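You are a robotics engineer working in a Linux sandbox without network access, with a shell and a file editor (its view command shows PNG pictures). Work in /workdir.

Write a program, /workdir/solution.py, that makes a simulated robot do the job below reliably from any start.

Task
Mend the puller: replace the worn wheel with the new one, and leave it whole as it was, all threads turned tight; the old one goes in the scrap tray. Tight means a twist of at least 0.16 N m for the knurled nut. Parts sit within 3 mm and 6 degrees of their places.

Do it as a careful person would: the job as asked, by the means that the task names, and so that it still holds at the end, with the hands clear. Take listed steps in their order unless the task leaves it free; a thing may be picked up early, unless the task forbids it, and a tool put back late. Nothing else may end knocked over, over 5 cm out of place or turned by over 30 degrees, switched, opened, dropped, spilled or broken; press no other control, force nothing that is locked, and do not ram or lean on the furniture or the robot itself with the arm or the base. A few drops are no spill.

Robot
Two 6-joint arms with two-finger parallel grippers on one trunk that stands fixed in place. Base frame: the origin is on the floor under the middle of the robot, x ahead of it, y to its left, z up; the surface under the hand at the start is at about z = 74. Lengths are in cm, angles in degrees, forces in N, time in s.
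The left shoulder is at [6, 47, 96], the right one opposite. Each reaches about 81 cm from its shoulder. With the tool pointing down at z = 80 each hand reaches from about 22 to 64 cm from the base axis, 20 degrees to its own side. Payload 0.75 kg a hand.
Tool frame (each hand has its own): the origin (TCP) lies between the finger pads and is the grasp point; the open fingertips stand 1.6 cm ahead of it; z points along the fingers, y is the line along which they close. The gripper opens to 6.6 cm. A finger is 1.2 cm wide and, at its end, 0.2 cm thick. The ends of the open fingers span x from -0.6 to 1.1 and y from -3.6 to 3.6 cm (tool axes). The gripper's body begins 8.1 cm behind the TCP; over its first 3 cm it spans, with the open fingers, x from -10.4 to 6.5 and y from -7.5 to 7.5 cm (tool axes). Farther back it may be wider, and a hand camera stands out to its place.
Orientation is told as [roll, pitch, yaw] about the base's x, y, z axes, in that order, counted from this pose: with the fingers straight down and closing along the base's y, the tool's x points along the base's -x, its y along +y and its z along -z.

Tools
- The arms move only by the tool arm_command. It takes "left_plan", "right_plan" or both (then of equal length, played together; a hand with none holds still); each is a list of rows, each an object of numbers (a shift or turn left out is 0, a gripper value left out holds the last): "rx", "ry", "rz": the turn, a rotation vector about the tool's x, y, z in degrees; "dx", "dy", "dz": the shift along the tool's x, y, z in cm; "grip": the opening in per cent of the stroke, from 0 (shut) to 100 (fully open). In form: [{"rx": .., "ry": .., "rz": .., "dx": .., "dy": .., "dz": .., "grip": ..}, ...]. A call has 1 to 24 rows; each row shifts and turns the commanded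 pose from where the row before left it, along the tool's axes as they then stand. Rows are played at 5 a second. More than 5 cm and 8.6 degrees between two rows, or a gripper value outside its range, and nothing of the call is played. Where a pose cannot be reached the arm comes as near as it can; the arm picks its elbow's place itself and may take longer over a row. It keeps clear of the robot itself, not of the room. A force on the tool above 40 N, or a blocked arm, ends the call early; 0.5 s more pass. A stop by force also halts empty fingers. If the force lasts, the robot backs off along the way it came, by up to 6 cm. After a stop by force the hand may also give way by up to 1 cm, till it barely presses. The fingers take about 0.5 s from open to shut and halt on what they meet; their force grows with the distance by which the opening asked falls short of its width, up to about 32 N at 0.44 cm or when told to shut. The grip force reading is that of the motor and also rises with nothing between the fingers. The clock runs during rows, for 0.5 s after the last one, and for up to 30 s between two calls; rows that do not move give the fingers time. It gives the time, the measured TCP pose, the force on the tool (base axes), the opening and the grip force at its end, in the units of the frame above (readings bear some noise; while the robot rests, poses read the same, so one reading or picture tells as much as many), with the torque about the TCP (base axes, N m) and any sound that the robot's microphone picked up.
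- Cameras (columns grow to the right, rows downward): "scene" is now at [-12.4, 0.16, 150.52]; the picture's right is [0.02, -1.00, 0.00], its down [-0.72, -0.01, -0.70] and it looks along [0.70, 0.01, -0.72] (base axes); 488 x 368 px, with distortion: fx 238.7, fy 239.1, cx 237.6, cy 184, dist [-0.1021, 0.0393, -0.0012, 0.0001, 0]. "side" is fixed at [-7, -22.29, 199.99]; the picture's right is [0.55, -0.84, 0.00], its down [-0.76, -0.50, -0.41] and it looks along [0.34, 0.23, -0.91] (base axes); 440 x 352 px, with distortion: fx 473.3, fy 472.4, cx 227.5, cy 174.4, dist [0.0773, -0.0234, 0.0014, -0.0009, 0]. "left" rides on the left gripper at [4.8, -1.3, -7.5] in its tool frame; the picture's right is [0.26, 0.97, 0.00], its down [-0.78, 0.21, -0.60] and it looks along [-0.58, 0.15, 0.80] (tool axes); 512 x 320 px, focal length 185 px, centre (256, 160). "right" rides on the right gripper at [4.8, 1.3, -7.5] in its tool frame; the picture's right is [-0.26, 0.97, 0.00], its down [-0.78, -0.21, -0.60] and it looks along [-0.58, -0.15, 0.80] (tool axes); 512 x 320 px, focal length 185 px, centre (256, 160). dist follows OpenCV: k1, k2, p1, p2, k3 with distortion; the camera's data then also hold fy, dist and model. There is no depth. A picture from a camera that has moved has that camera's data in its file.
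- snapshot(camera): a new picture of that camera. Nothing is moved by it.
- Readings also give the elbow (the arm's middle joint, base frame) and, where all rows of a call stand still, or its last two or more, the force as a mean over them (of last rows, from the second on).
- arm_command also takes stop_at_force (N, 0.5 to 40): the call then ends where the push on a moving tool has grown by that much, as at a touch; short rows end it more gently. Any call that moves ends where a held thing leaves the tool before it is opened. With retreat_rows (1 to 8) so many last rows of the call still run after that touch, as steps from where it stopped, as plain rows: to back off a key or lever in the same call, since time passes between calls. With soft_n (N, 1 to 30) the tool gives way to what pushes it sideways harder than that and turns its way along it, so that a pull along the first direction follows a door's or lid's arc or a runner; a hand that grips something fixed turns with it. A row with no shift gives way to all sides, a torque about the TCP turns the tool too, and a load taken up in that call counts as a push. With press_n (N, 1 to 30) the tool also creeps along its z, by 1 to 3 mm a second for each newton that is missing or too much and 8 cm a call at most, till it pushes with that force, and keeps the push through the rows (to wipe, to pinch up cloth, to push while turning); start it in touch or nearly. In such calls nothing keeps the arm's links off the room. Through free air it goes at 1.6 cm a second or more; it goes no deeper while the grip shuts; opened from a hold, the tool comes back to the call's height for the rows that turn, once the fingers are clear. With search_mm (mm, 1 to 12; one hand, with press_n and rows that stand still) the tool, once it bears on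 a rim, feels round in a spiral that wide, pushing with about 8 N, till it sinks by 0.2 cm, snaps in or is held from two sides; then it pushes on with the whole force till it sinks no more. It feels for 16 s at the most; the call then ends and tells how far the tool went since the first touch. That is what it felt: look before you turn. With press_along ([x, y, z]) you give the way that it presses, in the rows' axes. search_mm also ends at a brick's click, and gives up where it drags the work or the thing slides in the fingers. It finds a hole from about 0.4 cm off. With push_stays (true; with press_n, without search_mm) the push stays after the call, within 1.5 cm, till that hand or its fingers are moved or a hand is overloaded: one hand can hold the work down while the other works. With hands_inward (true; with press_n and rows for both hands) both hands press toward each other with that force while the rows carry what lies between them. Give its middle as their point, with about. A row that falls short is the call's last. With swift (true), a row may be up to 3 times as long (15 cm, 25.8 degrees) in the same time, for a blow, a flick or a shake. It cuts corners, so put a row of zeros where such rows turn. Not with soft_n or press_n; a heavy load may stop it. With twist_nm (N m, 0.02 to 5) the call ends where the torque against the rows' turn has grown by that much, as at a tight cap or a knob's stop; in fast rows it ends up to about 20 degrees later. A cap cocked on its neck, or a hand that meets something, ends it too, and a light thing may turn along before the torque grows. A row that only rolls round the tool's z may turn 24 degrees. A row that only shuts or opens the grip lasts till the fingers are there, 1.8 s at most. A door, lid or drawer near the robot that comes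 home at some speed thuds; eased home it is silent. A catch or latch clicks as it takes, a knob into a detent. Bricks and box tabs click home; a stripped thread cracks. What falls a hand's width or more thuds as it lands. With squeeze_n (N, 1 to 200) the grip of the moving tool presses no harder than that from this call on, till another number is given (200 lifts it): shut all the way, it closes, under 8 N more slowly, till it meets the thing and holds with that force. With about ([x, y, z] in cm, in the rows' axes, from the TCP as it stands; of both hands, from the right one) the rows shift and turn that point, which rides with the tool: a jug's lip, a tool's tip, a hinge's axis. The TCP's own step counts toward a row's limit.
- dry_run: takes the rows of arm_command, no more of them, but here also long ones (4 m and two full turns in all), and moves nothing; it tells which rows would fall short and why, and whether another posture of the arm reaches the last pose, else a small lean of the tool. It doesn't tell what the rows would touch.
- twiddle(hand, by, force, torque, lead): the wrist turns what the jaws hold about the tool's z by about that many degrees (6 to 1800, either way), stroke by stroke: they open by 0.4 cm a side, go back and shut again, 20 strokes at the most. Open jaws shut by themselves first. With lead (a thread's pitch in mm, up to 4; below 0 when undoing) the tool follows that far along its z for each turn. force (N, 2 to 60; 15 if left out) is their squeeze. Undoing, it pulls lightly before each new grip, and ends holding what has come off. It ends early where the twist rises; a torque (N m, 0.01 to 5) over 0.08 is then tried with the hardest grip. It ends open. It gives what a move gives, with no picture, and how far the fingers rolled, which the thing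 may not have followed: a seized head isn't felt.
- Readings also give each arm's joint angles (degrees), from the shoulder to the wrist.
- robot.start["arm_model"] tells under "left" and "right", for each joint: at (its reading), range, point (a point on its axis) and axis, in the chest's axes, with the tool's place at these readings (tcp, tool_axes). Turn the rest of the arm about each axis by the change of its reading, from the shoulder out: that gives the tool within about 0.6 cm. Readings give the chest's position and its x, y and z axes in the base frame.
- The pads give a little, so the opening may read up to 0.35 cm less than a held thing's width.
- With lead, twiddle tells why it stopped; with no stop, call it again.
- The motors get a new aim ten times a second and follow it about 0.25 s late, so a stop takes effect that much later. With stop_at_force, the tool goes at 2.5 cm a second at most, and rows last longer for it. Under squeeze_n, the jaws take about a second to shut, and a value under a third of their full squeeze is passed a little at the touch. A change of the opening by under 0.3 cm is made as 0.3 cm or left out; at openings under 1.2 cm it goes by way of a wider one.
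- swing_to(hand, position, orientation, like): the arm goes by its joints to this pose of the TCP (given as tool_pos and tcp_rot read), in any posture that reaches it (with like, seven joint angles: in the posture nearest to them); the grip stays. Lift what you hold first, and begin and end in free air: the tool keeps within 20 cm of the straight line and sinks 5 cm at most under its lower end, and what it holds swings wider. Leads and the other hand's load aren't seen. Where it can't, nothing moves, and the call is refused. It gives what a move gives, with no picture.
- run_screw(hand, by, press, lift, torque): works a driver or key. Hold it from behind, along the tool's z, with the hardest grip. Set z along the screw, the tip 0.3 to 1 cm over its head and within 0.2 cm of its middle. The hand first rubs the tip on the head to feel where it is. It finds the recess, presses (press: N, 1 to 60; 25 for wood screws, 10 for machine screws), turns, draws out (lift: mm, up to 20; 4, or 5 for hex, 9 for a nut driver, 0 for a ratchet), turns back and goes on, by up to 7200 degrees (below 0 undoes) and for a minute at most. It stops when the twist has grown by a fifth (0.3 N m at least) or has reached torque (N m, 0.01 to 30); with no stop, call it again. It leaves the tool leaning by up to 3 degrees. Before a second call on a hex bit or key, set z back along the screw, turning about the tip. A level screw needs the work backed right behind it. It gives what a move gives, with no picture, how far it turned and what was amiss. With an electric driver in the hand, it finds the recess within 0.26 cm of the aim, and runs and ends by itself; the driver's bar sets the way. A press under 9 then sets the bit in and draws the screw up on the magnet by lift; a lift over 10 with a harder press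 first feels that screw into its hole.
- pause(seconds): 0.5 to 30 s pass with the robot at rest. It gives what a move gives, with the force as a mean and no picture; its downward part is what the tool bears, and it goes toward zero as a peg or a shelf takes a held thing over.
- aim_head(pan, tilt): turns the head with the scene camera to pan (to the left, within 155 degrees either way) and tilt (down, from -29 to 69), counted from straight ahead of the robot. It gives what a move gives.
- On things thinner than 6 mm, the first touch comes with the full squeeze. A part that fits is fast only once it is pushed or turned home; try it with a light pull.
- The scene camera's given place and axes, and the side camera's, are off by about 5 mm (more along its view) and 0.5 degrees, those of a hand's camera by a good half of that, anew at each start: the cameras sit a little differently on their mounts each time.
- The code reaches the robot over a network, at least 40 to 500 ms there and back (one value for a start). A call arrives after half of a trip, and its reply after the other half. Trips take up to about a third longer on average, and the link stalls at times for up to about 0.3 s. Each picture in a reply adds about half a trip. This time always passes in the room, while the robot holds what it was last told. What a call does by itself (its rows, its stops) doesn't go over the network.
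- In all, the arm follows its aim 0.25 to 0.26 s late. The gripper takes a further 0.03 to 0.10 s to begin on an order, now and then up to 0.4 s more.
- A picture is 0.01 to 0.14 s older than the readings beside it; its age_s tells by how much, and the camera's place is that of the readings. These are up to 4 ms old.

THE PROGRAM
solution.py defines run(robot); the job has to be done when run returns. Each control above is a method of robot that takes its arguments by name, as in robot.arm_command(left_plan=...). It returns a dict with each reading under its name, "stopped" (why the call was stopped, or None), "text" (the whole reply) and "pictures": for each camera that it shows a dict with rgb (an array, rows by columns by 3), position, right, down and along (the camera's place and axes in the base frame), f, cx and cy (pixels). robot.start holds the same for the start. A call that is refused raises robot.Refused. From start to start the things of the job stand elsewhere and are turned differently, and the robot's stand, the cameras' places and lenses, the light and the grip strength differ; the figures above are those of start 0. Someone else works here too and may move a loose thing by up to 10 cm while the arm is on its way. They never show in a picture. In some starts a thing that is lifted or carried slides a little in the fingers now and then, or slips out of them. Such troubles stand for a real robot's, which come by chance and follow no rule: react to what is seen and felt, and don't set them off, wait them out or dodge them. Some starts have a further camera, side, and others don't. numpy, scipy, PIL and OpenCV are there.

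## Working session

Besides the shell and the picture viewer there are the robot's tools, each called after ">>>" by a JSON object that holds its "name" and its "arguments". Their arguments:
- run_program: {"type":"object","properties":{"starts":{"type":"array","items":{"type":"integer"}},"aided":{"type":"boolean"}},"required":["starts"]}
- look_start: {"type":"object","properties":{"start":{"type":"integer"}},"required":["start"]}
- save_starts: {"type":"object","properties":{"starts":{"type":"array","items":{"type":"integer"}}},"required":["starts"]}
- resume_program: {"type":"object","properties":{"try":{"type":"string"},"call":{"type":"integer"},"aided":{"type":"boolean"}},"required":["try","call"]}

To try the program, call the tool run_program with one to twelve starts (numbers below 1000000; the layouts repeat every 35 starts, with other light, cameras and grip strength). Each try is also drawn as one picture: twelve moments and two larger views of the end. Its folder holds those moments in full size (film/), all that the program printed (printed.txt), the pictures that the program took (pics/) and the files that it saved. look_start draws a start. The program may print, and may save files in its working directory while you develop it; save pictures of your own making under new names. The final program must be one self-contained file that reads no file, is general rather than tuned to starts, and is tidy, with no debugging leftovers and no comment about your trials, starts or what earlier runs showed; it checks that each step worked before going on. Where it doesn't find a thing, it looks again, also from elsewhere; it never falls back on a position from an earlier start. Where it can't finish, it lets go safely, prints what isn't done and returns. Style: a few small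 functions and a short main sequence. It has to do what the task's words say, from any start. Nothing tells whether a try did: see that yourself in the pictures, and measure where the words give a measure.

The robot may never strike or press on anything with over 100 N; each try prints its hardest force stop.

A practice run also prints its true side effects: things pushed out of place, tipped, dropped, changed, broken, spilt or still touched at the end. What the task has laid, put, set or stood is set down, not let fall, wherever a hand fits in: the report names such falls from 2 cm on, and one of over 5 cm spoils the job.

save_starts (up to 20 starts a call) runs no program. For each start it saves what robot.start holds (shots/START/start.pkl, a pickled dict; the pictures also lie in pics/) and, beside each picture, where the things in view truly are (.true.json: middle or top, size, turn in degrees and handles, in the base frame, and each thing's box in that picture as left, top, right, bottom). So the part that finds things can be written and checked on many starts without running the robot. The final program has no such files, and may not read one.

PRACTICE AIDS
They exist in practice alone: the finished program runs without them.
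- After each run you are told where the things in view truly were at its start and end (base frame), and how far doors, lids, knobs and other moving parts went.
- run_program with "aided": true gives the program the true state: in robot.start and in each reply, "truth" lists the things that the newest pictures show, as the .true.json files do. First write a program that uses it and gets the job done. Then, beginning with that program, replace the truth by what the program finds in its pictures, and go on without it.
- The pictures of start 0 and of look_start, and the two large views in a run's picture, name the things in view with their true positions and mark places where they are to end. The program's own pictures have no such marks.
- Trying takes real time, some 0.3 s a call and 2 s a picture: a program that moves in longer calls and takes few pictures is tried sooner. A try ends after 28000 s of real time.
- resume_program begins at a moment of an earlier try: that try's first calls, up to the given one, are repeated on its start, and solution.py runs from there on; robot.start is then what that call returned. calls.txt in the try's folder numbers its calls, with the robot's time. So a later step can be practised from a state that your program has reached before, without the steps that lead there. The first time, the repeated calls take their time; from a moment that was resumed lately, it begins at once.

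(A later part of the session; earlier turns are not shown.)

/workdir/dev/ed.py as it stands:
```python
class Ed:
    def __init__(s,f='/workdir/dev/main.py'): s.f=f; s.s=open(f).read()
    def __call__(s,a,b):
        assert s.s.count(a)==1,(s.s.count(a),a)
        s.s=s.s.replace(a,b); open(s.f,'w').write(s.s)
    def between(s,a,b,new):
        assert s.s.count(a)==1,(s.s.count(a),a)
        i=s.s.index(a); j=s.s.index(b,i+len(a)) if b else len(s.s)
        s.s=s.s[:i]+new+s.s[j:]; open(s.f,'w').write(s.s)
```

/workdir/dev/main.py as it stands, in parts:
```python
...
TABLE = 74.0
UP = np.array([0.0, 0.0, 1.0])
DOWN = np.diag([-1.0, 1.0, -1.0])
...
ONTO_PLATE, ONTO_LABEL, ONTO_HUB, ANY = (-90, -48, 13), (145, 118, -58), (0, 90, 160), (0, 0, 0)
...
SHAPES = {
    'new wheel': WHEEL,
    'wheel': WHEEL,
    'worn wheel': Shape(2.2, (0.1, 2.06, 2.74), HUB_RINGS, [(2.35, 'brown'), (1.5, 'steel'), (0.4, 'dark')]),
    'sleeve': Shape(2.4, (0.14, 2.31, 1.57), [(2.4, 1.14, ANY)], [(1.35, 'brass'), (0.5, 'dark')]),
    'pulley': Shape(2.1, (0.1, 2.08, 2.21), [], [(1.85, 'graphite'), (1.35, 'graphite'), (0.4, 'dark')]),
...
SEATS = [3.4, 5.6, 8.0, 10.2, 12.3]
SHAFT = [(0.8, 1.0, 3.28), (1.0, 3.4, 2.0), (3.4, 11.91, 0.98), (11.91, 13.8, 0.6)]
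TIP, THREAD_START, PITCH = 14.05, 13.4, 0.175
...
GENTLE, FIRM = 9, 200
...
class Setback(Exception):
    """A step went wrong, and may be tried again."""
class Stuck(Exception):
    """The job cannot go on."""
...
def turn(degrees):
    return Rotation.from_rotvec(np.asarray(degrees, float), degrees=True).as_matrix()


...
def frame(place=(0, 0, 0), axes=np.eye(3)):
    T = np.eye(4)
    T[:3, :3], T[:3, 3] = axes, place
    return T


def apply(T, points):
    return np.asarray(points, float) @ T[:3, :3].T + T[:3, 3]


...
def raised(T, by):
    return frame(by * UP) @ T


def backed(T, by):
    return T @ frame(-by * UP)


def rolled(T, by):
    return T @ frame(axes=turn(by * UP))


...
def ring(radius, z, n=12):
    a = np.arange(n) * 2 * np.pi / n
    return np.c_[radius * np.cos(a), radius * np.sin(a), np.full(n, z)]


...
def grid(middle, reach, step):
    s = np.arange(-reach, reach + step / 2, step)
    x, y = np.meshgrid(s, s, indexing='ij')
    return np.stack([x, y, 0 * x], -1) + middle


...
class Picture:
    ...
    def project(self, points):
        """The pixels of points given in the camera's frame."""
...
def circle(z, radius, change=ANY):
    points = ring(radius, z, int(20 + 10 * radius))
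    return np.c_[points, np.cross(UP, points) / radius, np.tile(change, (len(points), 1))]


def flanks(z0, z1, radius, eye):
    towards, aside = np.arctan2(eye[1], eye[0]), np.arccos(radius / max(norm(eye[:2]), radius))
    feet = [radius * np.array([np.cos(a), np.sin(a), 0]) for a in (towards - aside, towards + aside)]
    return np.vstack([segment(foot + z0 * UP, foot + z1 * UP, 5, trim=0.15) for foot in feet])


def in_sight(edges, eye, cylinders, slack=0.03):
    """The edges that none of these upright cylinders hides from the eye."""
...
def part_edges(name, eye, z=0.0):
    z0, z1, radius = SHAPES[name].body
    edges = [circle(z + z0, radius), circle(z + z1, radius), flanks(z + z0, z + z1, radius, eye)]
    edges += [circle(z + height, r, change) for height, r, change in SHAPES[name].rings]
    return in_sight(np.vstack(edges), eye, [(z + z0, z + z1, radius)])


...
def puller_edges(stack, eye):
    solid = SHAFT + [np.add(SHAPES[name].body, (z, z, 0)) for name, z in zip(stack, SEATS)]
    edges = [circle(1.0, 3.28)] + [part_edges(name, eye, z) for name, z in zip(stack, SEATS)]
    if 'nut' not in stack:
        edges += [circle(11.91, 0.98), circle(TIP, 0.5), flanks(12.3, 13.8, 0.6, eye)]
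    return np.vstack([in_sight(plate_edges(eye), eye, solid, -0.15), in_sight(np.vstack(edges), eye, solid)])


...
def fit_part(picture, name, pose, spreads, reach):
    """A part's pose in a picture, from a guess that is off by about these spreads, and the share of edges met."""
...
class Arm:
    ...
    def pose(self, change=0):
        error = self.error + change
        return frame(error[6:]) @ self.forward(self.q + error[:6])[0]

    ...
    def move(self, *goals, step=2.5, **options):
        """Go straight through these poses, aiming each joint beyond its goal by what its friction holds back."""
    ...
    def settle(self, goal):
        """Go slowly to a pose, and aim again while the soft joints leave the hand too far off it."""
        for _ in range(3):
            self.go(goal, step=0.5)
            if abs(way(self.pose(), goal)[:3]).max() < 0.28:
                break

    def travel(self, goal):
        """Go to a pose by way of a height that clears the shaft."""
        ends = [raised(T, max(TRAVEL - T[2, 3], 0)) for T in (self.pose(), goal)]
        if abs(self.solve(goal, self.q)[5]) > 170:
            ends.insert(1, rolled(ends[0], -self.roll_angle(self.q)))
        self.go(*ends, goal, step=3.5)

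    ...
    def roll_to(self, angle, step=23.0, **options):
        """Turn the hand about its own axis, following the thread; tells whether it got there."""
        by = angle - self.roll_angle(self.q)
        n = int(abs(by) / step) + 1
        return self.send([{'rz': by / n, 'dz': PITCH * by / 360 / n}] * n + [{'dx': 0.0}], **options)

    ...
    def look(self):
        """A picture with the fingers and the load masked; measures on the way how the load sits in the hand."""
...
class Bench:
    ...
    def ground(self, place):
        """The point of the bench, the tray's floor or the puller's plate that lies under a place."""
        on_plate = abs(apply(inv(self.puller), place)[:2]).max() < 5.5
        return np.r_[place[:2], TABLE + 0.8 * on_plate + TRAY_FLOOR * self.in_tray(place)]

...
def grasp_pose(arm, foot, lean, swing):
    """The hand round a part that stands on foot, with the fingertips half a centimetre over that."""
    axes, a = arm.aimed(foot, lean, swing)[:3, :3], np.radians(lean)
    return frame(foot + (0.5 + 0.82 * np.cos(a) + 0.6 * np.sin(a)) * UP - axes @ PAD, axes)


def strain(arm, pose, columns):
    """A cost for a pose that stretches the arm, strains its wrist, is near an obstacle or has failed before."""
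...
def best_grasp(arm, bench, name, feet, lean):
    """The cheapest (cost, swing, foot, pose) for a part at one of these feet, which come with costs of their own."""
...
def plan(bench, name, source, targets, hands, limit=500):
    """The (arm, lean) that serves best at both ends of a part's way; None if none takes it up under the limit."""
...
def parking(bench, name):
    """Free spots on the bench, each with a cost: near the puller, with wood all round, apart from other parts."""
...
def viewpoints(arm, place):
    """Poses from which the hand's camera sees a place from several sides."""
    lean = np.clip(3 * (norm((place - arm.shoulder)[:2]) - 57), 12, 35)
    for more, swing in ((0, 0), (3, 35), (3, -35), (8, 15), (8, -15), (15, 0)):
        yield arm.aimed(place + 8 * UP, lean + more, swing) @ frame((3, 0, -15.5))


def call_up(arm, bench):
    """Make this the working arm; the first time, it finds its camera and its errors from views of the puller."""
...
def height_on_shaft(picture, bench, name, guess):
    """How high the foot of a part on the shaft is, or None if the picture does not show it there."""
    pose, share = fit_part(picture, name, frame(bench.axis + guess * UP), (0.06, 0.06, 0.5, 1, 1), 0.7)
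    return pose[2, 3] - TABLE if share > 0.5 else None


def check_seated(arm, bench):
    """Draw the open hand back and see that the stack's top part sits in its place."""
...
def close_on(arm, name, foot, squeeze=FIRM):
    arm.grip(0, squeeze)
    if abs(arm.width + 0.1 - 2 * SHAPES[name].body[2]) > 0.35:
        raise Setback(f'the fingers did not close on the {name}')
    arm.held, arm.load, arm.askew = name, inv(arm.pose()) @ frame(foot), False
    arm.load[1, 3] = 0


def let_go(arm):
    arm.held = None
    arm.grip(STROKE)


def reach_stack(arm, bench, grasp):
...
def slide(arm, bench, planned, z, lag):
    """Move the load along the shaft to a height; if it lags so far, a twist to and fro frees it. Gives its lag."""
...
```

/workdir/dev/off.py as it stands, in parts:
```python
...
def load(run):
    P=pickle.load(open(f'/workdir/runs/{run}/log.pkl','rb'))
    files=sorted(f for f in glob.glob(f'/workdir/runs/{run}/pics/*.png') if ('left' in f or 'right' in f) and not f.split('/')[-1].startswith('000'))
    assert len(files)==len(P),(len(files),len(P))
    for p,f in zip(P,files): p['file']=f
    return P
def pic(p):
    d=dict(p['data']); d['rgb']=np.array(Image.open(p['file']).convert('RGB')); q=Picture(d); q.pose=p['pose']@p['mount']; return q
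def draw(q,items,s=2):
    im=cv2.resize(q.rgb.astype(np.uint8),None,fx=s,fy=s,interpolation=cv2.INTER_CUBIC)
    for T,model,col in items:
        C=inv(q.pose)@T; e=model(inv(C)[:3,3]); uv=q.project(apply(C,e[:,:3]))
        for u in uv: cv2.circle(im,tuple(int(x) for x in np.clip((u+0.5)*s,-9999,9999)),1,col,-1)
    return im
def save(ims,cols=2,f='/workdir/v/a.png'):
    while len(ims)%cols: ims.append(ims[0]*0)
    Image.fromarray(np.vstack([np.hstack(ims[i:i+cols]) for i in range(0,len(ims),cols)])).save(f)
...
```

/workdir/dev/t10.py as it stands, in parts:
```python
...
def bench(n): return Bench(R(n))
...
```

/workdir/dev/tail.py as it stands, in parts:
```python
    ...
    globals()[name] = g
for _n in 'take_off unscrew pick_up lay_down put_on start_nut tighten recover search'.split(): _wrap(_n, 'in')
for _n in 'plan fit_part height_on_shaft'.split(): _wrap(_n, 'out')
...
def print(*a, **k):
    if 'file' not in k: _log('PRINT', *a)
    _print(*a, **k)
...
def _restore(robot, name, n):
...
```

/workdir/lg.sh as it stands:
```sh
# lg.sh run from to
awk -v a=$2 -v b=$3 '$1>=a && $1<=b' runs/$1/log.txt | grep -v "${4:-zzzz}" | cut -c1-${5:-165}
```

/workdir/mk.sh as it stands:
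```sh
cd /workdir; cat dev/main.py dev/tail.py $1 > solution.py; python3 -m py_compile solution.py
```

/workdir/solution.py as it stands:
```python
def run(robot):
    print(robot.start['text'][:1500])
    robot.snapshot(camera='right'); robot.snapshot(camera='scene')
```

```bash
cd /workdir; python3 - <<'E'
import sys
sys.path.insert(0,'/workdir/dev')
from ed import Ed
e=Ed()
e('''def puller_edges(stack, eye):
    solid = SHAFT + [np.add(SHAPES[name].body, (z, z, 0)) for name, z in zip(stack, SEATS)]
    edges = [circle(1.0, 3.28)] + [part_edges(name, eye, z) for name, z in zip(stack, SEATS)]
''','''def puller_edges(stack, eye):
    solid = SHAFT + [np.add(SHAPES[name].body, (z, z, 0)) for name, z in stack.items()]
    edges = [circle(1.0, 3.28)] + [part_edges(name, eye, z) for name, z in stack.items()]
''')
e('''bench.puller,
                                     bench.stack, doubt, search)''','''bench.puller,
                                     dict(zip(bench.stack, SEATS[:4] + [bench.nut_height])), doubt, search)''')
e('''    close_on(arm, name, foot, GENTLE)
    bench.stack.pop()
    slide(arm, bench, grasp, foot[2] - TABLE + 1.5, 1.0)
''','''    close_on(arm, name, foot, GENTLE)
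    if not any(slide(arm, bench, grasp, foot[2] - TABLE + 1.8, 1.2) < 1.2 for _ in range(4)):
        raise Setback(f'the {name} sticks on the shaft')
    bench.stack.pop()
''')
e('''        reach_stack(arm, bench, grasp_pose(arm, bench.axis + THREAD_START * UP, lean, 0))''','''        reach_stack(arm, bench, grasp_pose(arm, bench.axis + bench.nut_height * UP, lean, 0))''')
e('''            arm.roll_to(0)
            return check_seated(arm, bench)''','''            arm.roll_to(0)
            bench.nut_height = SEATS[4]
            return check_seated(arm, bench)''')
e('''        if picture:
            return not arm.held and height_on_shaft(picture, bench, name, seat) is not None
''','''        if picture:
            height = None if arm.held else height_on_shaft(picture, bench, name, seat)
            if height and name == 'nut':
                bench.nut_height = height
            return height is not None
''')
E
cat tko.py; python3 tko.py 030 032 | tail -30
python3 - <<'E'
import pickle,glob
s=pickle.load(open(sorted(glob.glob('/workdir/shots/*/start.pkl'))[0],'rb'))
print(s['arm_model']['left']['range'], s['arm_model']['left']['point'][1])
E
ls runs/025_start27/pics | grep png | tr '\n' ' ' | sed 's/.png//g' | cut -c500-; grep -n "TRUE.*nut" runs/025_start27/log.txt | tail -8 | cut -c1-220
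```

```text
import sys,glob,re,numpy as np
np.set_printoptions(precision=1,suppress=True,linewidth=200)
R=[];H=[];S=[]
for pat in sys.argv[1:]:
  for d in sorted(glob.glob('/workdir/runs/%s_*'%pat)):
    L=open(d+'/log.txt').read().split('\n'); plan=''
    for i,l in enumerate(L):
        if ' plan ' in l: plan=re.sub(r',\[.*','',l.split('plan ')[1])
        if 'fit9' in l: S.append(float(l.split('share')[1].split()[0]))
        if 'held est' in l:
            s=[float(re.findall(r',([\d.]+)\)',m)[-1]) for m in L[i+1:i+3] if 'fit_part' in m]
            if s: H.append((max(s),d.split('/')[-1],l.split()[0],plan))
        if '== take_off' in l:
            F=[];M=[];on=False;slip=False
            for m in L[i+1:]:
                if '==' in m: break
                if 'left the tool' in m: slip=True
                if 'grip 0' in m: on=True
                if ' move ' in m and on:
                    F.append(float(re.findall(r'F \[(.*?)\]',m)[0].split()[2])); M.append(float(re.findall(r'miss \[(.*?)\]',m)[0].split()[2]))
            R.append((d.split('/')[-1],plan,np.array(F),np.array(M),slip))
print(len(R),np.percentile([r[2][0] for r in R],[0,5,10,25,50,90]),np.percentile([r[3][0] for r in R],[0,5,10,25,50,90]))
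for r in sorted(R,key=lambda r:r[2][0])[:10]: print(*r)
print(len(H),sorted(H)[:12]); print(sorted(S)[:30])
67 [-14.8 -12.4 -11.6 -10.1  -6.9  -4.8] [-1.4 -1.4 -1.2 -1.1 -0.8 -0.3]
030_start37 wheel -> (4.25,left,10,0 [-14.8  -8.4  -4.8] [-1.2  0.3  0.1] False
030_start38 worn wheel -> (12.38,right,30,-30 [-14.4  -3.3  -4.6] [-1.4  1.  -0.4] False
032_start47 worn wheel -> (11.64,right,30,0 [-13.   -4.2  -4.9] [-1.4  0.5 -0.4] False
030_start33 wheel -> (4.32,left,20,0 [-12.5  -4.8  -5.9] [-1.2  0.4 -0.2] False
030_start36 wheel -> (2.93,left,10,0 [-12.3  -4.9  -4.5] [-1.2  0.5 -0.1] False
030_start46 worn wheel -> (11.87,right,30,0 [-11.9  -5.2  -4.2] [-1.4  0.5 -0.2] False
030_start36 worn wheel -> (11.71,right,30,-15 [-11.7  -3.7  -4.1] [-1.4  0.6 -0.4] False
030_start37 worn wheel -> (12.32,right,30,-30 [-11.5  -3.8] [-0.9 -0. ] False
030_start44 wheel -> (3.25,left,10,0 [-11.5  -2.6  -4.3] [-1.2  0.8 -0.5] False
032_start54 wheel -> (3.96,left,10,0 [-11.2  -6.2  -5.1] [-1.2  0.5  0.1] False
248 [(0.69, '030_start44', '257', 'nut -> (3.78,left,0,0'), (0.71, '030_start33', '236', 'pulley -> (0.36,left,10,15'), (0.73, '030_start39', '260', 'nut -> (0.44,right,0,0'), (0.74, '030_start44', '188', 'sleeve -> (1.11,left,20,0'), (0.74, '030_start45', '194', 'sleeve -> (5.57,left,30,45'), (0.75, '030_start40', '135', 'worn wheel -> (8.44,left,30,30'), (0.75, '030_start44', '259', 'nut -> (3.78,left,0,0'), (0.75, '030_start46', '261', 'nut -> (3.37,left,0,0'), (0.75, '032_start55', '79', 'pulley -> (3.40,left,0,0'), (0.76, '030_start39', '191', 'sleeve -> (0.55,right,0,0'), (0.76, '030_start39', '258', 'nut -> (0.44,right,0,0'), (0.76, '030_start41', '119', 'sleeve -> (4.66,left,10,0')]
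[0.55, 0.64, 0.65, 0.66, 0.66, 0.67, 0.67, 0.67, 0.68, 0.68, 0.69, 0.69, 0.7, 0.7, 0.7, 0.7, 0.71, 0.72, 0.73, 0.74, 0.76, 0.77, 0.77, 0.78, 0.78, 0.78, 0.78, 0.78, 0.79, 0.79]
[[-175.0, 175.0], [-104.0, 70.0], [0.0, 0.0], [2.0, 178.0], [-175.0, 175.0], [-105.0, 126.0], [-175.0, 175.0]] [6.0, 47.0, 0.0]
66_right 273_right 275_right 293_right 295_right 297_right 300_right 302_right 304_right 307_left 309_left 310_left 312_left 315_left 317_left 319_left 323_left 325_left 327_left 334_left 339_left 343_left 346_right 348_right 355_right 357_right 368_right 370_right 372_right 388_right 390_right 392_right 394_right 396_right 398_right 400_right 
382:253  430    TRUE knurled nut [5.6 8.6 0. ] tilt 180 yaw 22.0
466:291  490    TRUE knurled nut [-13.    3.1   5.9] tilt 177 yaw 73.0
499:311  522    TRUE knurled nut [-2.3 -1.3 17.9] tilt 180 yaw 74.0
505:313  524    TRUE knurled nut [-0.1  0.4 17. ] tilt 176 yaw 75.0
520:323  544    TRUE knurled nut [-4.9 -3.6 20.4] tilt 163 yaw 97.0
528:325  546    TRUE knurled nut [-2.7 -1.  18.3] tilt 155 yaw 83.0
534:327  548    TRUE knurled nut [ 0.1  0.2 17. ] tilt 155 yaw 83.0
556:342  579    TRUE knurled nut [  9.3 -20.    0.9] tilt 90 yaw -172.0; worn wheel [  1.2 -15.3   0.4] tilt 0 yaw -148.0; scrap tray [  0.9 -15.2   0. ] tilt 0 yaw -91.0
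```

```bash
cd /workdir; sed -i 's/foot\[2\] - TABLE + 1.8, 1.2) < 1.2/foot[2] - TABLE + 1.5, 1.0) < 1.0/' dev/main.py; cat > dev/t1.py <<'E'
from off import *
ims=[]
for run,lo,hi in (('025_start27',253,292),('025_start27',342,360),('025_start32',95,130)):
    P=load(run)
    for p in P:
        if lo<=p['n']<=hi:
            t=[t for t in p['truth'] if t['name']=='knurled nut']
            if not t: continue
            t=t[0]; q=pic(p); c0=[x for x in P[0]['truth'] if x['name']=='knurled nut'][0]['centre']
            c=np.array(t['centre'])+np.r_[p['puller'][:2,3]-c0[:2],0]
            uv=q.project(apply(inv(q.pose),c)); d=norm(c-q.pose[:3,3])
            print(run,p['n'],t['tilt'],t['yaw'],c,uv,'%.0f'%d,p['held'])
            if 25<uv[0]<487 and 25<uv[1]<295 and len(ims)<12:
                u,v=np.rint(uv).astype(int); r=int(min(3.5*185/d,u,v,511-u,319-v))
                ims.append(cv2.resize(q.rgb[v-r:v+r,u-r:u+r].astype(np.uint8),(240,240),interpolation=cv2.INTER_CUBIC))
save(ims,4)
E
cd dev; python3 t1.py
```

```text
025_start27 253 180 22.0 [55.31 -2.55 75.  ] [286.35 120.9 ] 36 None
025_start27 255 180 22.0 [55.31 -2.55 75.  ] [287.15 119.58] 36 None
025_start27 257 180 22.0 [55.31 -2.55 75.  ] [257.84 121.6 ] 37 None
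025_start27 259 180 22.0 [55.31 -2.55 75.  ] [313.03  91.69] 35 None
025_start27 261 180 22.0 [55.31 -2.55 75.  ] [274.88 116.87] 37 None
025_start27 263 180 22.0 [55.31 -2.55 75.  ] [296.9 100.7] 36 None
025_start27 266 180 22.0 [55.31 -2.55 75.  ] [331.13  68.75] 28 None
025_start27 268 180 22.0 [55.31 -2.55 75.  ] [318.14  84.98] 33 None
025_start27 269 180 22.0 [55.31 -2.55 75.  ] [317.8   82.35] 32 None
025_start27 271 180 22.0 [55.31 -2.55 75.  ] [332.33  -2.13] 25 None
025_start27 273 180 22.0 [55.31 -2.55 75.  ] [331.33  68.16] 30 None
025_start27 275 180 22.0 [55.31 -2.55 75.  ] [258.87  73.05] 20 None
025_start27 277 180 22.0 [55.31 -2.55 75.  ] [257.01  90.03] 13 None
025_start27 281 180 22.0 [55.31 -2.55 75.  ] [259.26  49.49] 29 None
025_start27 283 180 22.0 [55.31 -2.55 75.  ] [254.92  69.03] 20 None
025_start27 285 180 22.0 [55.31 -2.55 75.  ] [258.63  91.89] 13 None
025_start27 291 177 73.0 [36.71 -8.05 80.9 ] [254.26 112.12] 8 nut
025_start27 342 90 -172.0 [ 59.01 -31.15  75.9 ] [106.6   83.11] 36 None
025_start27 344 90 -172.0 [ 59.01 -31.15  75.9 ] [109.22  79.75] 36 None
025_start27 346 90 -172.0 [ 59.01 -31.15  75.9 ] [ 68.33 -57.69] 31 None
025_start27 348 90 -172.0 [ 59.01 -31.15  75.9 ] [166.31 140.45] 41 None
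025_start27 350 90 -172.0 [ 59.01 -31.15  75.9 ] [74.11 32.23] 33 None
025_start27 352 90 -172.0 [ 59.01 -31.15  75.9 ] [130.08 106.28] 38 None
025_start27 354 90 -172.0 [ 59.01 -31.15  75.9 ] [93.61 77.43] 35 None
025_start32 99 180 -60.0 [26.26 10.45 75.  ] [ 219.94 -232.04] 29 None
025_start32 101 180 -60.0 [26.26 10.45 75.  ] [ 223.17 -208.05] 30 None
025_start32 103 180 -60.0 [26.26 10.45 75.  ] [ 392.81 -169.03] 30 None
025_start32 105 180 -60.0 [26.26 10.45 75.  ] [ 108.07 -103.45] 32 None
025_start32 107 180 -60.0 [26.26 10.45 75.  ] [ 309.96 -277.5 ] 26 None
025_start32 109 180 -60.0 [26.26 10.45 75.  ] [ 148.57 -217.27] 29 None
025_start32 111 180 -60.0 [26.26 10.45 75.  ] [ 209.07 -336.24] 25 None
```

View /workdir/v/a.png

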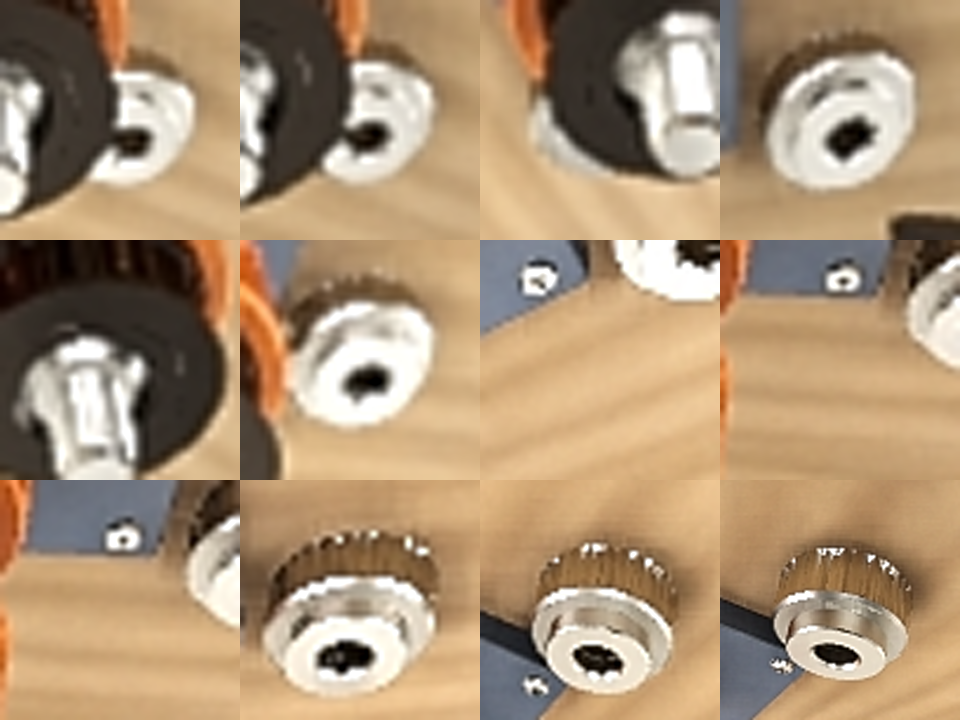

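```bash
cd /workdir; cat > dev/t2.py <<'E'
from off import *
import time
def cases(run,lo,hi,dmax=24):
    P=load(run)
    for p in P:
        t=[t for t in p['truth'] if t['name']=='knurled nut']
        if lo<=p['n']<=hi and t and p['held'] is None and t[0]['centre'][2]<77:
            t=t[0]; q=pic(p); c0=[x for x in P[0]['truth'] if x['name']=='knurled nut'][0]['centre']
            c=np.array(t['centre'])+np.r_[p['puller'][:2,3]-c0[:2],0]
            uv=q.project(apply(inv(q.pose),c)); d=norm(c-q.pose[:3,3])
            if d<dmax and 25<uv[0]<487 and 25<uv[1]<200: yield p['n'],q,np.r_[c[:2],74],d,t['tilt']
if __name__=='__main__':
  inv_=list(cases('025_start27',253,290,38))
  flip=lambda f: frame(f+2*UP,turn((180,0,0)))
  base=M.SHAPES['nut']
  for r in (1.15,1.2,1.25,1.3,1.35,1.4):
    M.SHAPES['nut']=base._replace(rings=base.rings+[(0,r,ANY),(0,0.61,ANY),(0.68,r,ANY)][:2])
    print(r,[round(fit_part(q,'nut',flip(f),(0.5,0.5,0.1,0.5,0.5),1.3)[1],2) for n,q,f,d,_ in inv_ if d<24])
  M.SHAPES['nut']=base._replace(rings=base.rings+[(0,1.3,ANY),(0,0.61,ANY)])
  for name,cs in [('inv',inv_)]+[(r,list(cases(r,0,999,38))) for r in ('030_start33','030_start36','030_start39','030_start44','032_start49')]:
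    print(name,' '.join('%.0f:%.2f/%.2f'%(d,fit_part(q,'nut',frame(f),(0.5,0.5,0.1,0.5,0.5),1.3)[1],fit_part(q,'nut',flip(f),(0.5,0.5,0.1,0.5,0.5),1.3)[1]) for n,q,f,d,_ in sorted(cs,key=lambda c:c[3])[:12]))
E
cd dev; python3 t2.py
```

```text
1.15 [np.float64(0.72), np.float64(0.6), np.float64(0.71), np.float64(0.65)]
1.2 [np.float64(0.68), np.float64(0.68), np.float64(0.7), np.float64(0.65)]
1.25 [np.float64(0.71), np.float64(0.67), np.float64(0.76), np.float64(0.7)]
1.3 [np.float64(0.74), np.float64(0.67), np.float64(0.73), np.float64(0.75)]
1.35 [np.float64(0.78), np.float64(0.73), np.float64(0.77), np.float64(0.7)]
1.4 [np.float64(0.84), np.float64(0.71), np.float64(0.86), np.float64(0.72)]
inv 13:0.65/0.75 13:0.64/0.67 20:0.70/0.74 20:0.75/0.73 28:0.48/0.34 29:0.69/0.87 30:0.64/0.91 32:0.50/0.48 33:0.51/0.44 35:0.61/0.93 36:0.59/0.40 36:0.53/0.85
030_start33 13:0.89/0.45 16:0.82/0.46 19:0.76/0.38 21:0.90/0.52 21:0.29/0.25 22:0.20/0.21 24:0.51/0.48 25:0.81/0.45 29:0.79/0.43 30:0.93/0.76 32:0.67/0.48 33:0.55/0.51
030_start36 13:0.87/0.52 15:0.86/0.52 19:0.24/0.25 19:0.82/0.50 20:0.90/0.61 25:0.97/0.54 25:0.94/0.60 30:0.58/0.71 32:0.87/0.63 33:0.87/0.50
030_start39 14:0.85/0.42 16:0.81/0.58 18:0.50/0.34 20:0.48/0.40 21:0.85/0.56 24:0.16/0.13 24:0.56/0.41 25:0.08/0.04 28:0.30/0.26
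030_start44 13:0.79/0.41 16:0.76/0.44 21:0.87/0.59 23:0.86/0.50 29:0.83/0.72 32:0.86/0.69
032_start49 14:0.85/0.44 17:0.15/0.10 18:0.93/0.54 22:0.89/0.52 22:0.90/0.44 23:0.68/0.51 25:0.81/0.42 25:0.86/0.47 25:0.84/0.41 26:0.86/0.70 31:0.61/0.74 32:0.76/0.50
```

```bash
cd /workdir; cat > dev/t3.py <<'E'
from t2 import *
inv_=list(cases('025_start27',253,290,38))
flip=lambda f: frame(f+2*UP,turn((180,0,0)))
base=M.SHAPES['nut']; S=(0.5,0.5,0.1,0.5,0.5)
for z in (0,0.1):
 for r in (1.35,1.4,1.45,1.5):
  for rh in (0.61,0.68):
    M.SHAPES['nut']=base._replace(rings=base.rings+[(z,r,ANY),(0,rh,ANY)])
    print(z,r,rh,*['%.2f'%fit_part(q,'nut',flip(f),S,1.3)[1] for n,q,f,d,_ in inv_ if d<24])
M.SHAPES['nut']=base._replace(rings=base.rings+[(0,1.42,ANY),(0,0.61,ANY)])
ims=[]
for n,q,f,d,_ in inv_:
  if d<24:
    T,s=fit_part(q,'nut',flip(f),S,1.3)
    im=draw(q,[(T,lambda eye:part_edges('nut',eye),(255,0,0))],4)
    u,v=np.rint(4*q.project(apply(inv(q.pose)@T,UP))).astype(int); im=np.pad(im,((150,150),(150,150),(0,0)))
    ims.append(im[v:v+300,u:u+300])
save(ims,4)
E
cd dev; python3 t3.py
```

```text
0 1.35 0.61 0.78 0.73 0.77 0.70
0 1.35 0.68 0.72 0.63 0.72 0.67
0 1.4 0.61 0.84 0.71 0.86 0.72
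0 1.4 0.68 0.80 0.65 0.73 0.69
0 1.45 0.61 0.78 0.76 0.81 0.72
0 1.45 0.68 0.76 0.60 0.70 0.71
0 1.5 0.61 0.75 0.70 0.73 0.66
0 1.5 0.68 0.67 0.56 0.69 0.68
0.1 1.35 0.61 0.71 0.68 0.72 0.63
0.1 1.35 0.68 0.57 0.56 0.67 0.59
0.1 1.4 0.61 0.67 0.57 0.66 0.61
0.1 1.4 0.68 0.66 0.48 0.67 0.60
0.1 1.45 0.61 0.67 0.65 0.69 0.65
0.1 1.45 0.68 0.63 0.53 0.62 0.56
0.1 1.5 0.61 0.71 0.65 0.74 0.63
0.1 1.5 0.68 0.58 0.55 0.64 0.55
```

View /workdir/v/a.png

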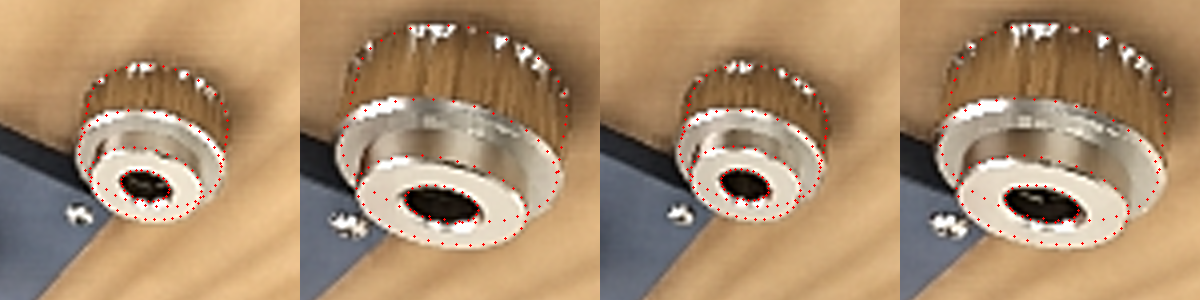

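```bash
cd /workdir; python3 - <<'E'
import sys
sys.path.insert(0,'/workdir/dev')
from ed import Ed
e=Ed()
e('''# body: (from, to, radius); rings: (height, radius, change); face: (radius, colour) on the top.
Shape = namedtuple('Shape', 'height body rings face')''','''# body and collars: (from, to, radius); rings: (height, radius, change); face: (radius, colour) on the top.
Shape = namedtuple('Shape', 'height body rings face collars', defaults=[()])''')
e('''    'nut': Shape(2.0, (0.68, 1.95, 1.81), [(2.0, 0.61, ANY)], [(1.4, 'steel'), (1.0, 'steel'), (0.2, 'dark')]),
''','''    'nut': Shape(2.0, (0.68, 1.95, 1.81), [(2.0, 0.61, ANY), (0, 0.61, ANY)],
                 [(1.4, 'steel'), (1.0, 'steel'), (0.2, 'dark')], [(0, 0.68, 1.4)]),
''')
e('''    z0, z1, radius = SHAPES[name].body
    edges = [circle(z + z0, radius), circle(z + z1, radius), flanks(z + z0, z + z1, radius, eye)]
    edges += [circle(z + height, r, change) for height, r, change in SHAPES[name].rings]
    return in_sight(np.vstack(edges), eye, [(z + z0, z + z1, radius)])
''','''    shape = SHAPES[name]
    solid = np.add([shape.body, *shape.collars], (z, z, 0))
    edges = [circle(z + height, r, change) for height, r, change in shape.rings]
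    for z0, z1, radius in solid:
        edges += [circle(z0, radius), circle(z1, radius), flanks(z0, z1, radius, eye)]
    return in_sight(np.vstack(edges), eye, solid)
''')
e('''# ---------------------------------------------------------------- an arm
''','''def fit_resting(picture, name, pose):
    """As fit_part, for a part that rests on its face or on its side."""
    spreads = (0.5, 0.5, 0.1, 0.5, 0.5) if abs(pose[2, 2]) > 0.5 else (0.1, 0.5, 0.5, 10, 0.5)
    return fit_part(picture, name, pose, spreads, 1.3)


# ---------------------------------------------------------------- an arm
''')
e('''fit_part(picture, name, frame(bench.ground(rough)), (0.5, 0.5, 0.1, 0.5, 0.5), 1.3)''','''fit_resting(picture, name, frame(bench.ground(rough)))''')
e('''            z0, z1, radius = SHAPES[self.held].body
            hulls.append(apply(self.load, np.vstack([ring(radius + 0.1, z, 24) for z in (z0, z1)])))
''','''            hulls.append(apply(self.load, outline(self.held, 0.1)))
''')
e('''# ---------------------------------------------------------------- pictures
''','''def outline(name, margin=0.0):
    shape = SHAPES[name]
    return np.vstack([ring(radius + margin, z, 24) for *ends, radius in (shape.body, *shape.collars) for z in ends])


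def middle(name, pose):
    return apply(pose, np.mean(SHAPES[name].body[:2]) * UP)


def postures(name, foot):
    """The poses in which a part can rest on a point: upright, on its side and, for the nut, on its head."""
    on_side = frame(SHAPES[name].body[2] * UP, turn((0, -90, 0))) @ frame(-middle(name, frame()))
    poses = [frame(foot)] + [rolled(frame(foot), a) @ on_side for a in range(0, 360, 20)]
    return poses + [frame(foot + SHAPES[name].height * UP, DOWN)] * (name == 'nut')


# ---------------------------------------------------------------- pictures
''')
e('''def grid(middle, reach, step):''','''def grid(centre, reach, step):''')
e('''0 * x], -1) + middle''','''0 * x], -1) + centre''')
e('''0.6 * np.sin(a)) * UP''','''0.6 * abs(np.sin(a))) * UP''')
e('''def close_on(arm, name, foot, squeeze=FIRM):''','''def close_on(arm, name, pose, squeeze=FIRM):''')
e('''inv(arm.pose()) @ frame(foot), False''','''inv(arm.pose()) @ pose, False''')
e('''close_on(arm, name, foot, GENTLE)''','''close_on(arm, name, frame(foot), GENTLE)''')
e('''close_on(arm, 'nut', bench.axis + height * UP)''','''close_on(arm, 'nut', frame(bench.axis + height * UP))''')
e('''    arm.load[1, 3] = 0
''','''    arm.load[1, 3] -= middle(name, arm.load)[1]
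''')
e('''def pick_up(arm''','''def seize(arm, bench, name, pose, grasp):
    arm.go(backed(grasp, 1.5), step=1)
    arm.settle(grasp)
    close_on(arm, name, pose)
    del bench.loose[name]
    arm.go(raised(arm.pose(), 3), step=1)


def release(arm, bench):
    """Let the load go where it touches down, and draw the hand back."""
    if arm.force[2] > 10:
        arm.move(raised(arm.pose(), 0.2))
    bench.loose[arm.held] = bench.ground(middle(arm.held, arm.pose() @ arm.load))
    let_go(arm)
    arm.go(backed(arm.pose(), 7), step=1.5)


def pick_up(arm''')
e('''    arm.go(backed(grasp(), 1.5), step=1)
    arm.settle(grasp())
    close_on(arm, name, bench.loose[name])
    del bench.loose[name]
    arm.go(raised(arm.pose(), 3), step=1)
''','''    seize(arm, bench, name, frame(bench.loose[name]), grasp())
''')
e('''    reached = (arm.pose() @ arm.load)[:3, 3]
    if reached[2] > foot[2] + 1:''','''    if (arm.pose() @ arm.load)[2, 3] > foot[2] + 1:''')
e('''    if arm.force[2] > 10:
        arm.move(raised(arm.pose(), 0.2))
    bench.loose[name] = bench.ground(reached)
    let_go(arm)
    arm.go(backed(arm.pose(), 7), step=1.5)
    if not locate''','''    release(arm, bench)
    if not locate''')
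e('''def recover(bench, name):''','''def quarter_turns(bench, name, pose):
    """The ways to turn a tumbled part towards upright, as (cost, arm, grasp, pose at the end)."""
    foot, columns = middle(name, pose) - 1.2 * UP, bench.columns(name, True)
    foot[2] = max(foot[2], bench.ground(foot)[2])
    for arm in bench.arms:
        for lean, end_lean in ((-35, 45), (45, -35)):
            cost, _, _, end = best_grasp(arm, bench, name, parking(bench, name), end_lean)
            for swing in range(-110, 111, 2):
                grasp = grasp_pose(arm, foot, lean, swing)
                turned = end @ inv(grasp) @ pose
                if abs(grasp[:3, 1] @ pose[:3, 2]) < 0.02 and (name != 'nut' or turned[2, 2] > -0.5):
                    lowered = raised(end, TABLE - apply(turned, outline(name))[:, 2].min())
                    yield cost + strain(arm, grasp, columns) + (swing / 45) ** 2, arm, grasp, lowered


def turn_up(bench, name, pose):
    """Take a tumbled part with the hand leaning one way, and set it down with the hand leaning the other."""
    cost, arm, grasp, end = min(quarter_turns(bench, name, pose), key=lambda option: option[0])
    if cost > 500:
        raise Stuck(f'the {name} has fallen over where no hand can right it')
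    call_up(arm, bench)
    hold = inv(pose) @ grasp
    for go, back in ((arm.travel, 11), (arm.go, 4)):
        go(backed(pose @ hold, back))
        pose, share = fit_resting(arm.look(), name, pose)
        if share < 0.5:
            raise Setback(f'the {name} is not where it was')
    seize(arm, bench, name, pose, pose @ hold)
    arm.travel(raised(end, 3))
    arm.move(end, step=0.5)
    release(arm, bench)


def recover(bench, name):''')
E
cat > dev/x1.py <<'E'

def _run(robot):
    bench = _restore(robot, '032_start54', 160)
    print(bench.loose, bench.stack)
    for name in ('sleeve', 'pulley', 'nut', 'wheel'):
        try:
            turn_up(bench, name, frame(bench.loose[name]))
            arm = bench.working
            arm.look()
            for pose in list(viewpoints(arm, bench.loose[name]))[:3]:
                arm.travel(pose); arm.look()
            how = plan(bench, name, None, [(bench.loose[name], 0)], [(arm, l) for l in (0, 10, 20, 30)])
            arm.travel(backed(how.end, 11)); arm.look()
        except (Setback, Stuck) as s: print(name, s)
E
sed -i "s/tighten recover search'/tighten recover search turn_up'/" dev/tail.py; sh mk.sh dev/x1.py; grep -n "== " runs/032_start54/log.txt | cut -c1-90 | sed -n 8,14p; grep "plan new" runs/032_start54/log.txt
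```

```text
155:122  225 == lay_down left  [49.81  9.11 74.  ] [49.55  9.33 76.42]
177:137  249 == take_off right  worn wheel 30 -30
188:147  263 == lay_down right  [ 40.34 -15.09  74.4 ] [ 39.84 -15.07  76.78]
205:155  278 == pick_up left  new wheel 30 -45
216:163  290 == put_on left  [38.85  0.31 79.78]
245:179  314 == pick_up left  sleeve 20 0
256:187  325 == put_on left  [39.11  0.39 82.02]
154  273    plan new wheel -> (6.85,left,30,-45,[39.31  0.11 77.4 ],[38.85  0.31 79.78])
```

```bash
cd /workdir; sed -i "s/'032_start54', 160/'032_start54', 154/" dev/x1.py; sh mk.sh dev/x1.py
```

```text
(no output)
```

>>> {"name": "resume_program", "arguments": {"try": "032_start54", "call": 154, "aided": true}}

```text
start 54: the program ran to its end; ended at 438 s after 91 calls; force stops 0; side effects: none; picture: runs/034_start54/film.png
truly, at the start (base frame, cm): wheel middle [40.9, 13.5, 75.1], turned -174.0 degrees; spacer sleeve middle [38.5, 0.5, 80.8], turned -90.0 degrees; wheel middle [38.5, 0.5, 83.1], turned -90.0 degrees; toothed pulley middle [38.5, 0.5, 85.2], turned -90.0 degrees; knurled nut middle [38.5, 0.5, 87.3], turned -90.0 degrees; worn wheel middle [38.5, 0.5, 78.5], turned -90.0 degrees; scrap tray top [39.5, -14.7, 74.4], turned -90.0 degrees; binding thread cone middle [28.5, -29.2, 82.4], turned -40.0 degrees; binding thread cone middle [41.0, -29.2, 82.4], turned 10.0 degrees; scrap tray middle [39.5, -14.7, 75.5], turned -90.0 degrees; binding thread cone middle [53.5, -29.2, 82.4], turned -90.0 degrees; square post middle [50.0, -39.7, 86.6], turned -90.0 degrees
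truly, at the end (base frame, cm): wheel middle [40.9, 13.5, 75.1], turned -174.0 degrees; spacer sleeve middle [26.4, 9.0, 75.6], turned 170.0 degrees; wheel middle [33.9, 18.4, 76.8], turned -134.0 degrees; toothed pulley middle [27.7, -20.7, 76.2], turned 1.0 degrees; knurled nut middle [47.7, 18.6, 75.9], turned 20.0 degrees; worn wheel middle [39.9, -14.3, 75.5], turned -114.0 degrees; scrap tray top [39.6, -14.6, 74.4], turned -90.0 degrees; binding thread cone middle [28.5, -29.2, 82.4], turned -40.0 degrees; binding thread cone middle [41.0, -29.2, 82.4], turned 10.0 degrees; square post middle [50.0, -39.7, 86.6], turned -90.0 degrees; puller leaflet middle [64.9, 0.7, 87.3], turned -88.0 degrees; scrap tray middle [39.6, -14.6, 75.5], turned -90.0 degrees; square post middle [56.0, -39.7, 86.6], turned -90.0 degrees; binding thread cone middle [53.5, -29.2, 82.4], turned -90.0 degrees; thread guide bar middle [27.0, -58.2, 75.8], turned -90.0 degrees; bar rest middle [27.0, -58.2, 74.7], turned -90.0 degrees
truly, parts that move: door lever turns from 0 (shut) to 40 (open) degrees: -0 at the start, -0 to -0 on the way, -0 at the end
{'new wheel': array([41.71, 13.31, 74.  ]), 'nut': array([32.02, 14.8 , 74.  ]), 'pulley': array([29.24, -7.37, 74.  ]), 'wheel': array([28.92,  1.64, 74.  ]), 'sleeve': array([49.89,  8.79, 74.  ]), 'worn wheel': array([ 40.47, -14.77,  74.4 ])} []
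```

```bash
cd /workdir; sh lg.sh 034_start54 0 999 "match\|move\|fit_part\|plan" 200 | grep -v "grip 100" | head -50; cat > dev/t4.py <<'E'
from off import *
TN={'sleeve':'spacer sleeve','pulley':'toothed pulley','nut':'knurled nut','wheel':'wheel'}
OFF=np.array([38.85-38.5,0.31-0.5,0])
def tumbled(run,dmax=40):
    for p in load(run):
        for name,tn in TN.items():
            for t in p['truth']:
                if t['name']==tn and 60<t['tilt']<120 and t['centre'][2]<77.2 and p['held'] is None:
                    q=pic(p); c=np.array(t['centre'])+OFF
                    uv=q.project(apply(inv(q.pose),c)); d=norm(c-q.pose[:3,3])
                    if d<dmax and 25<uv[0]<487 and 20<uv[1]<180: yield name,p,q,c,uv,d,t
if __name__=='__main__':
  rows={}
  for name,p,q,c,uv,d,t in tumbled('034_start54'):
    u,v=np.rint(uv).astype(int); r=int(4*185/d); im=np.pad(q.rgb,((80,80),(80,80),(0,0)))
    rows.setdefault(name,[]).append(cv2.resize(im[v+80-r:v+80+r,u+80-r:u+80+r].astype(np.uint8),(160,160),interpolation=cv2.INTER_CUBIC))
  save([x for r in rows.values() for x in (r+[r[0]*0]*7)[:7]],7)
E
cd dev; python3 t4.py
```

```text
154    0 PRINT {'new wheel': array([41.71, 13.31, 74.  ]), 'nut': array([32.02, 14.8 , 74.  ]), 'pulley': array([29.24, -7.37, 74.  ]), 'wheel': array([28.92,  1.64, 74.  ]), 'sleeve': array([49.89,  
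154    0 == turn_up  sleeve [49.89  8.79 74.  ]
157  282    TRUE wheel [ 2.4 13.   0. ] tilt 0 yaw -174.0; spacer sleeve [10.5  8.8  0. ] tilt 0 yaw -74.0; wheel [-10.4   1.4   0. ] tilt 0 yaw -98.0; toothed pulley [-9.9  -7.6  -0.05] tilt 0 yaw -6
162  288    grip 0 3.08 28.1
166  297    !! ["left hand out of reach, approached as far as the arm can: row 4 (row 4: the arm would meet the robot's body; short by 0.5 cm and 0.0 degrees)"]
169  300    TRUE spacer sleeve [-12.1   8.5   0.4] tilt 90 yaw 170.0
177  313 == turn_up  pulley [29.24 -7.37 74.  ]
185  330    grip 0 4.39 27.6
192  344    TRUE toothed pulley [-10.8  -21.2    1.15] tilt 90 yaw 1.0
200  357 == turn_up  nut [32.02 14.8  74.  ]
208  374    grip 0 3.65 27.9
215  388    TRUE knurled nut [ 9.2 18.1  0.9] tilt 90 yaw 20.0
223  401 == turn_up  wheel [28.92  1.64 74.  ]
230  412    grip 0 5.47 27.4
237  425    TRUE wheel [-4.6 17.9  1.7] tilt 90 yaw -134.0Traceback (most recent call last):
  File "/workdir/dev/t4.py", line 14, in <module>
    for name,p,q,c,uv,d,t in tumbled('034_start54'):
                             ~~~~~~~^^^^^^^^^^^^^^^
  File "/workdir/dev/t4.py", line 5, in tumbled
    for p in load(run):
             ~~~~^^^^^
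  File "/workdir/dev/off.py", line 10, in load
    assert len(files)==len(P),(len(files),len(P))
           ^^^^^^^^^^^^^^^^^^
AssertionError: (29, 28)
```

View /workdir/v/a.png

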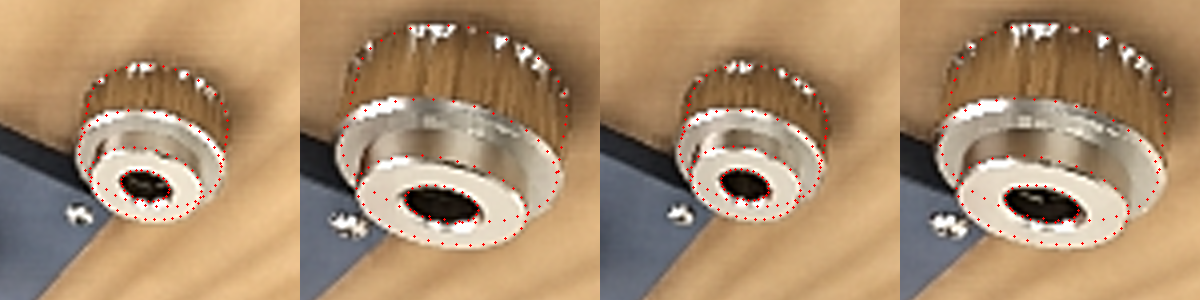

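```bash
cd /workdir/dev; sed -i "s/    assert len(files)==len(P),(len(files),len(P))/    files=files[-len(P):]/" off.py; python3 t4.py
```

```text
(no output)
```

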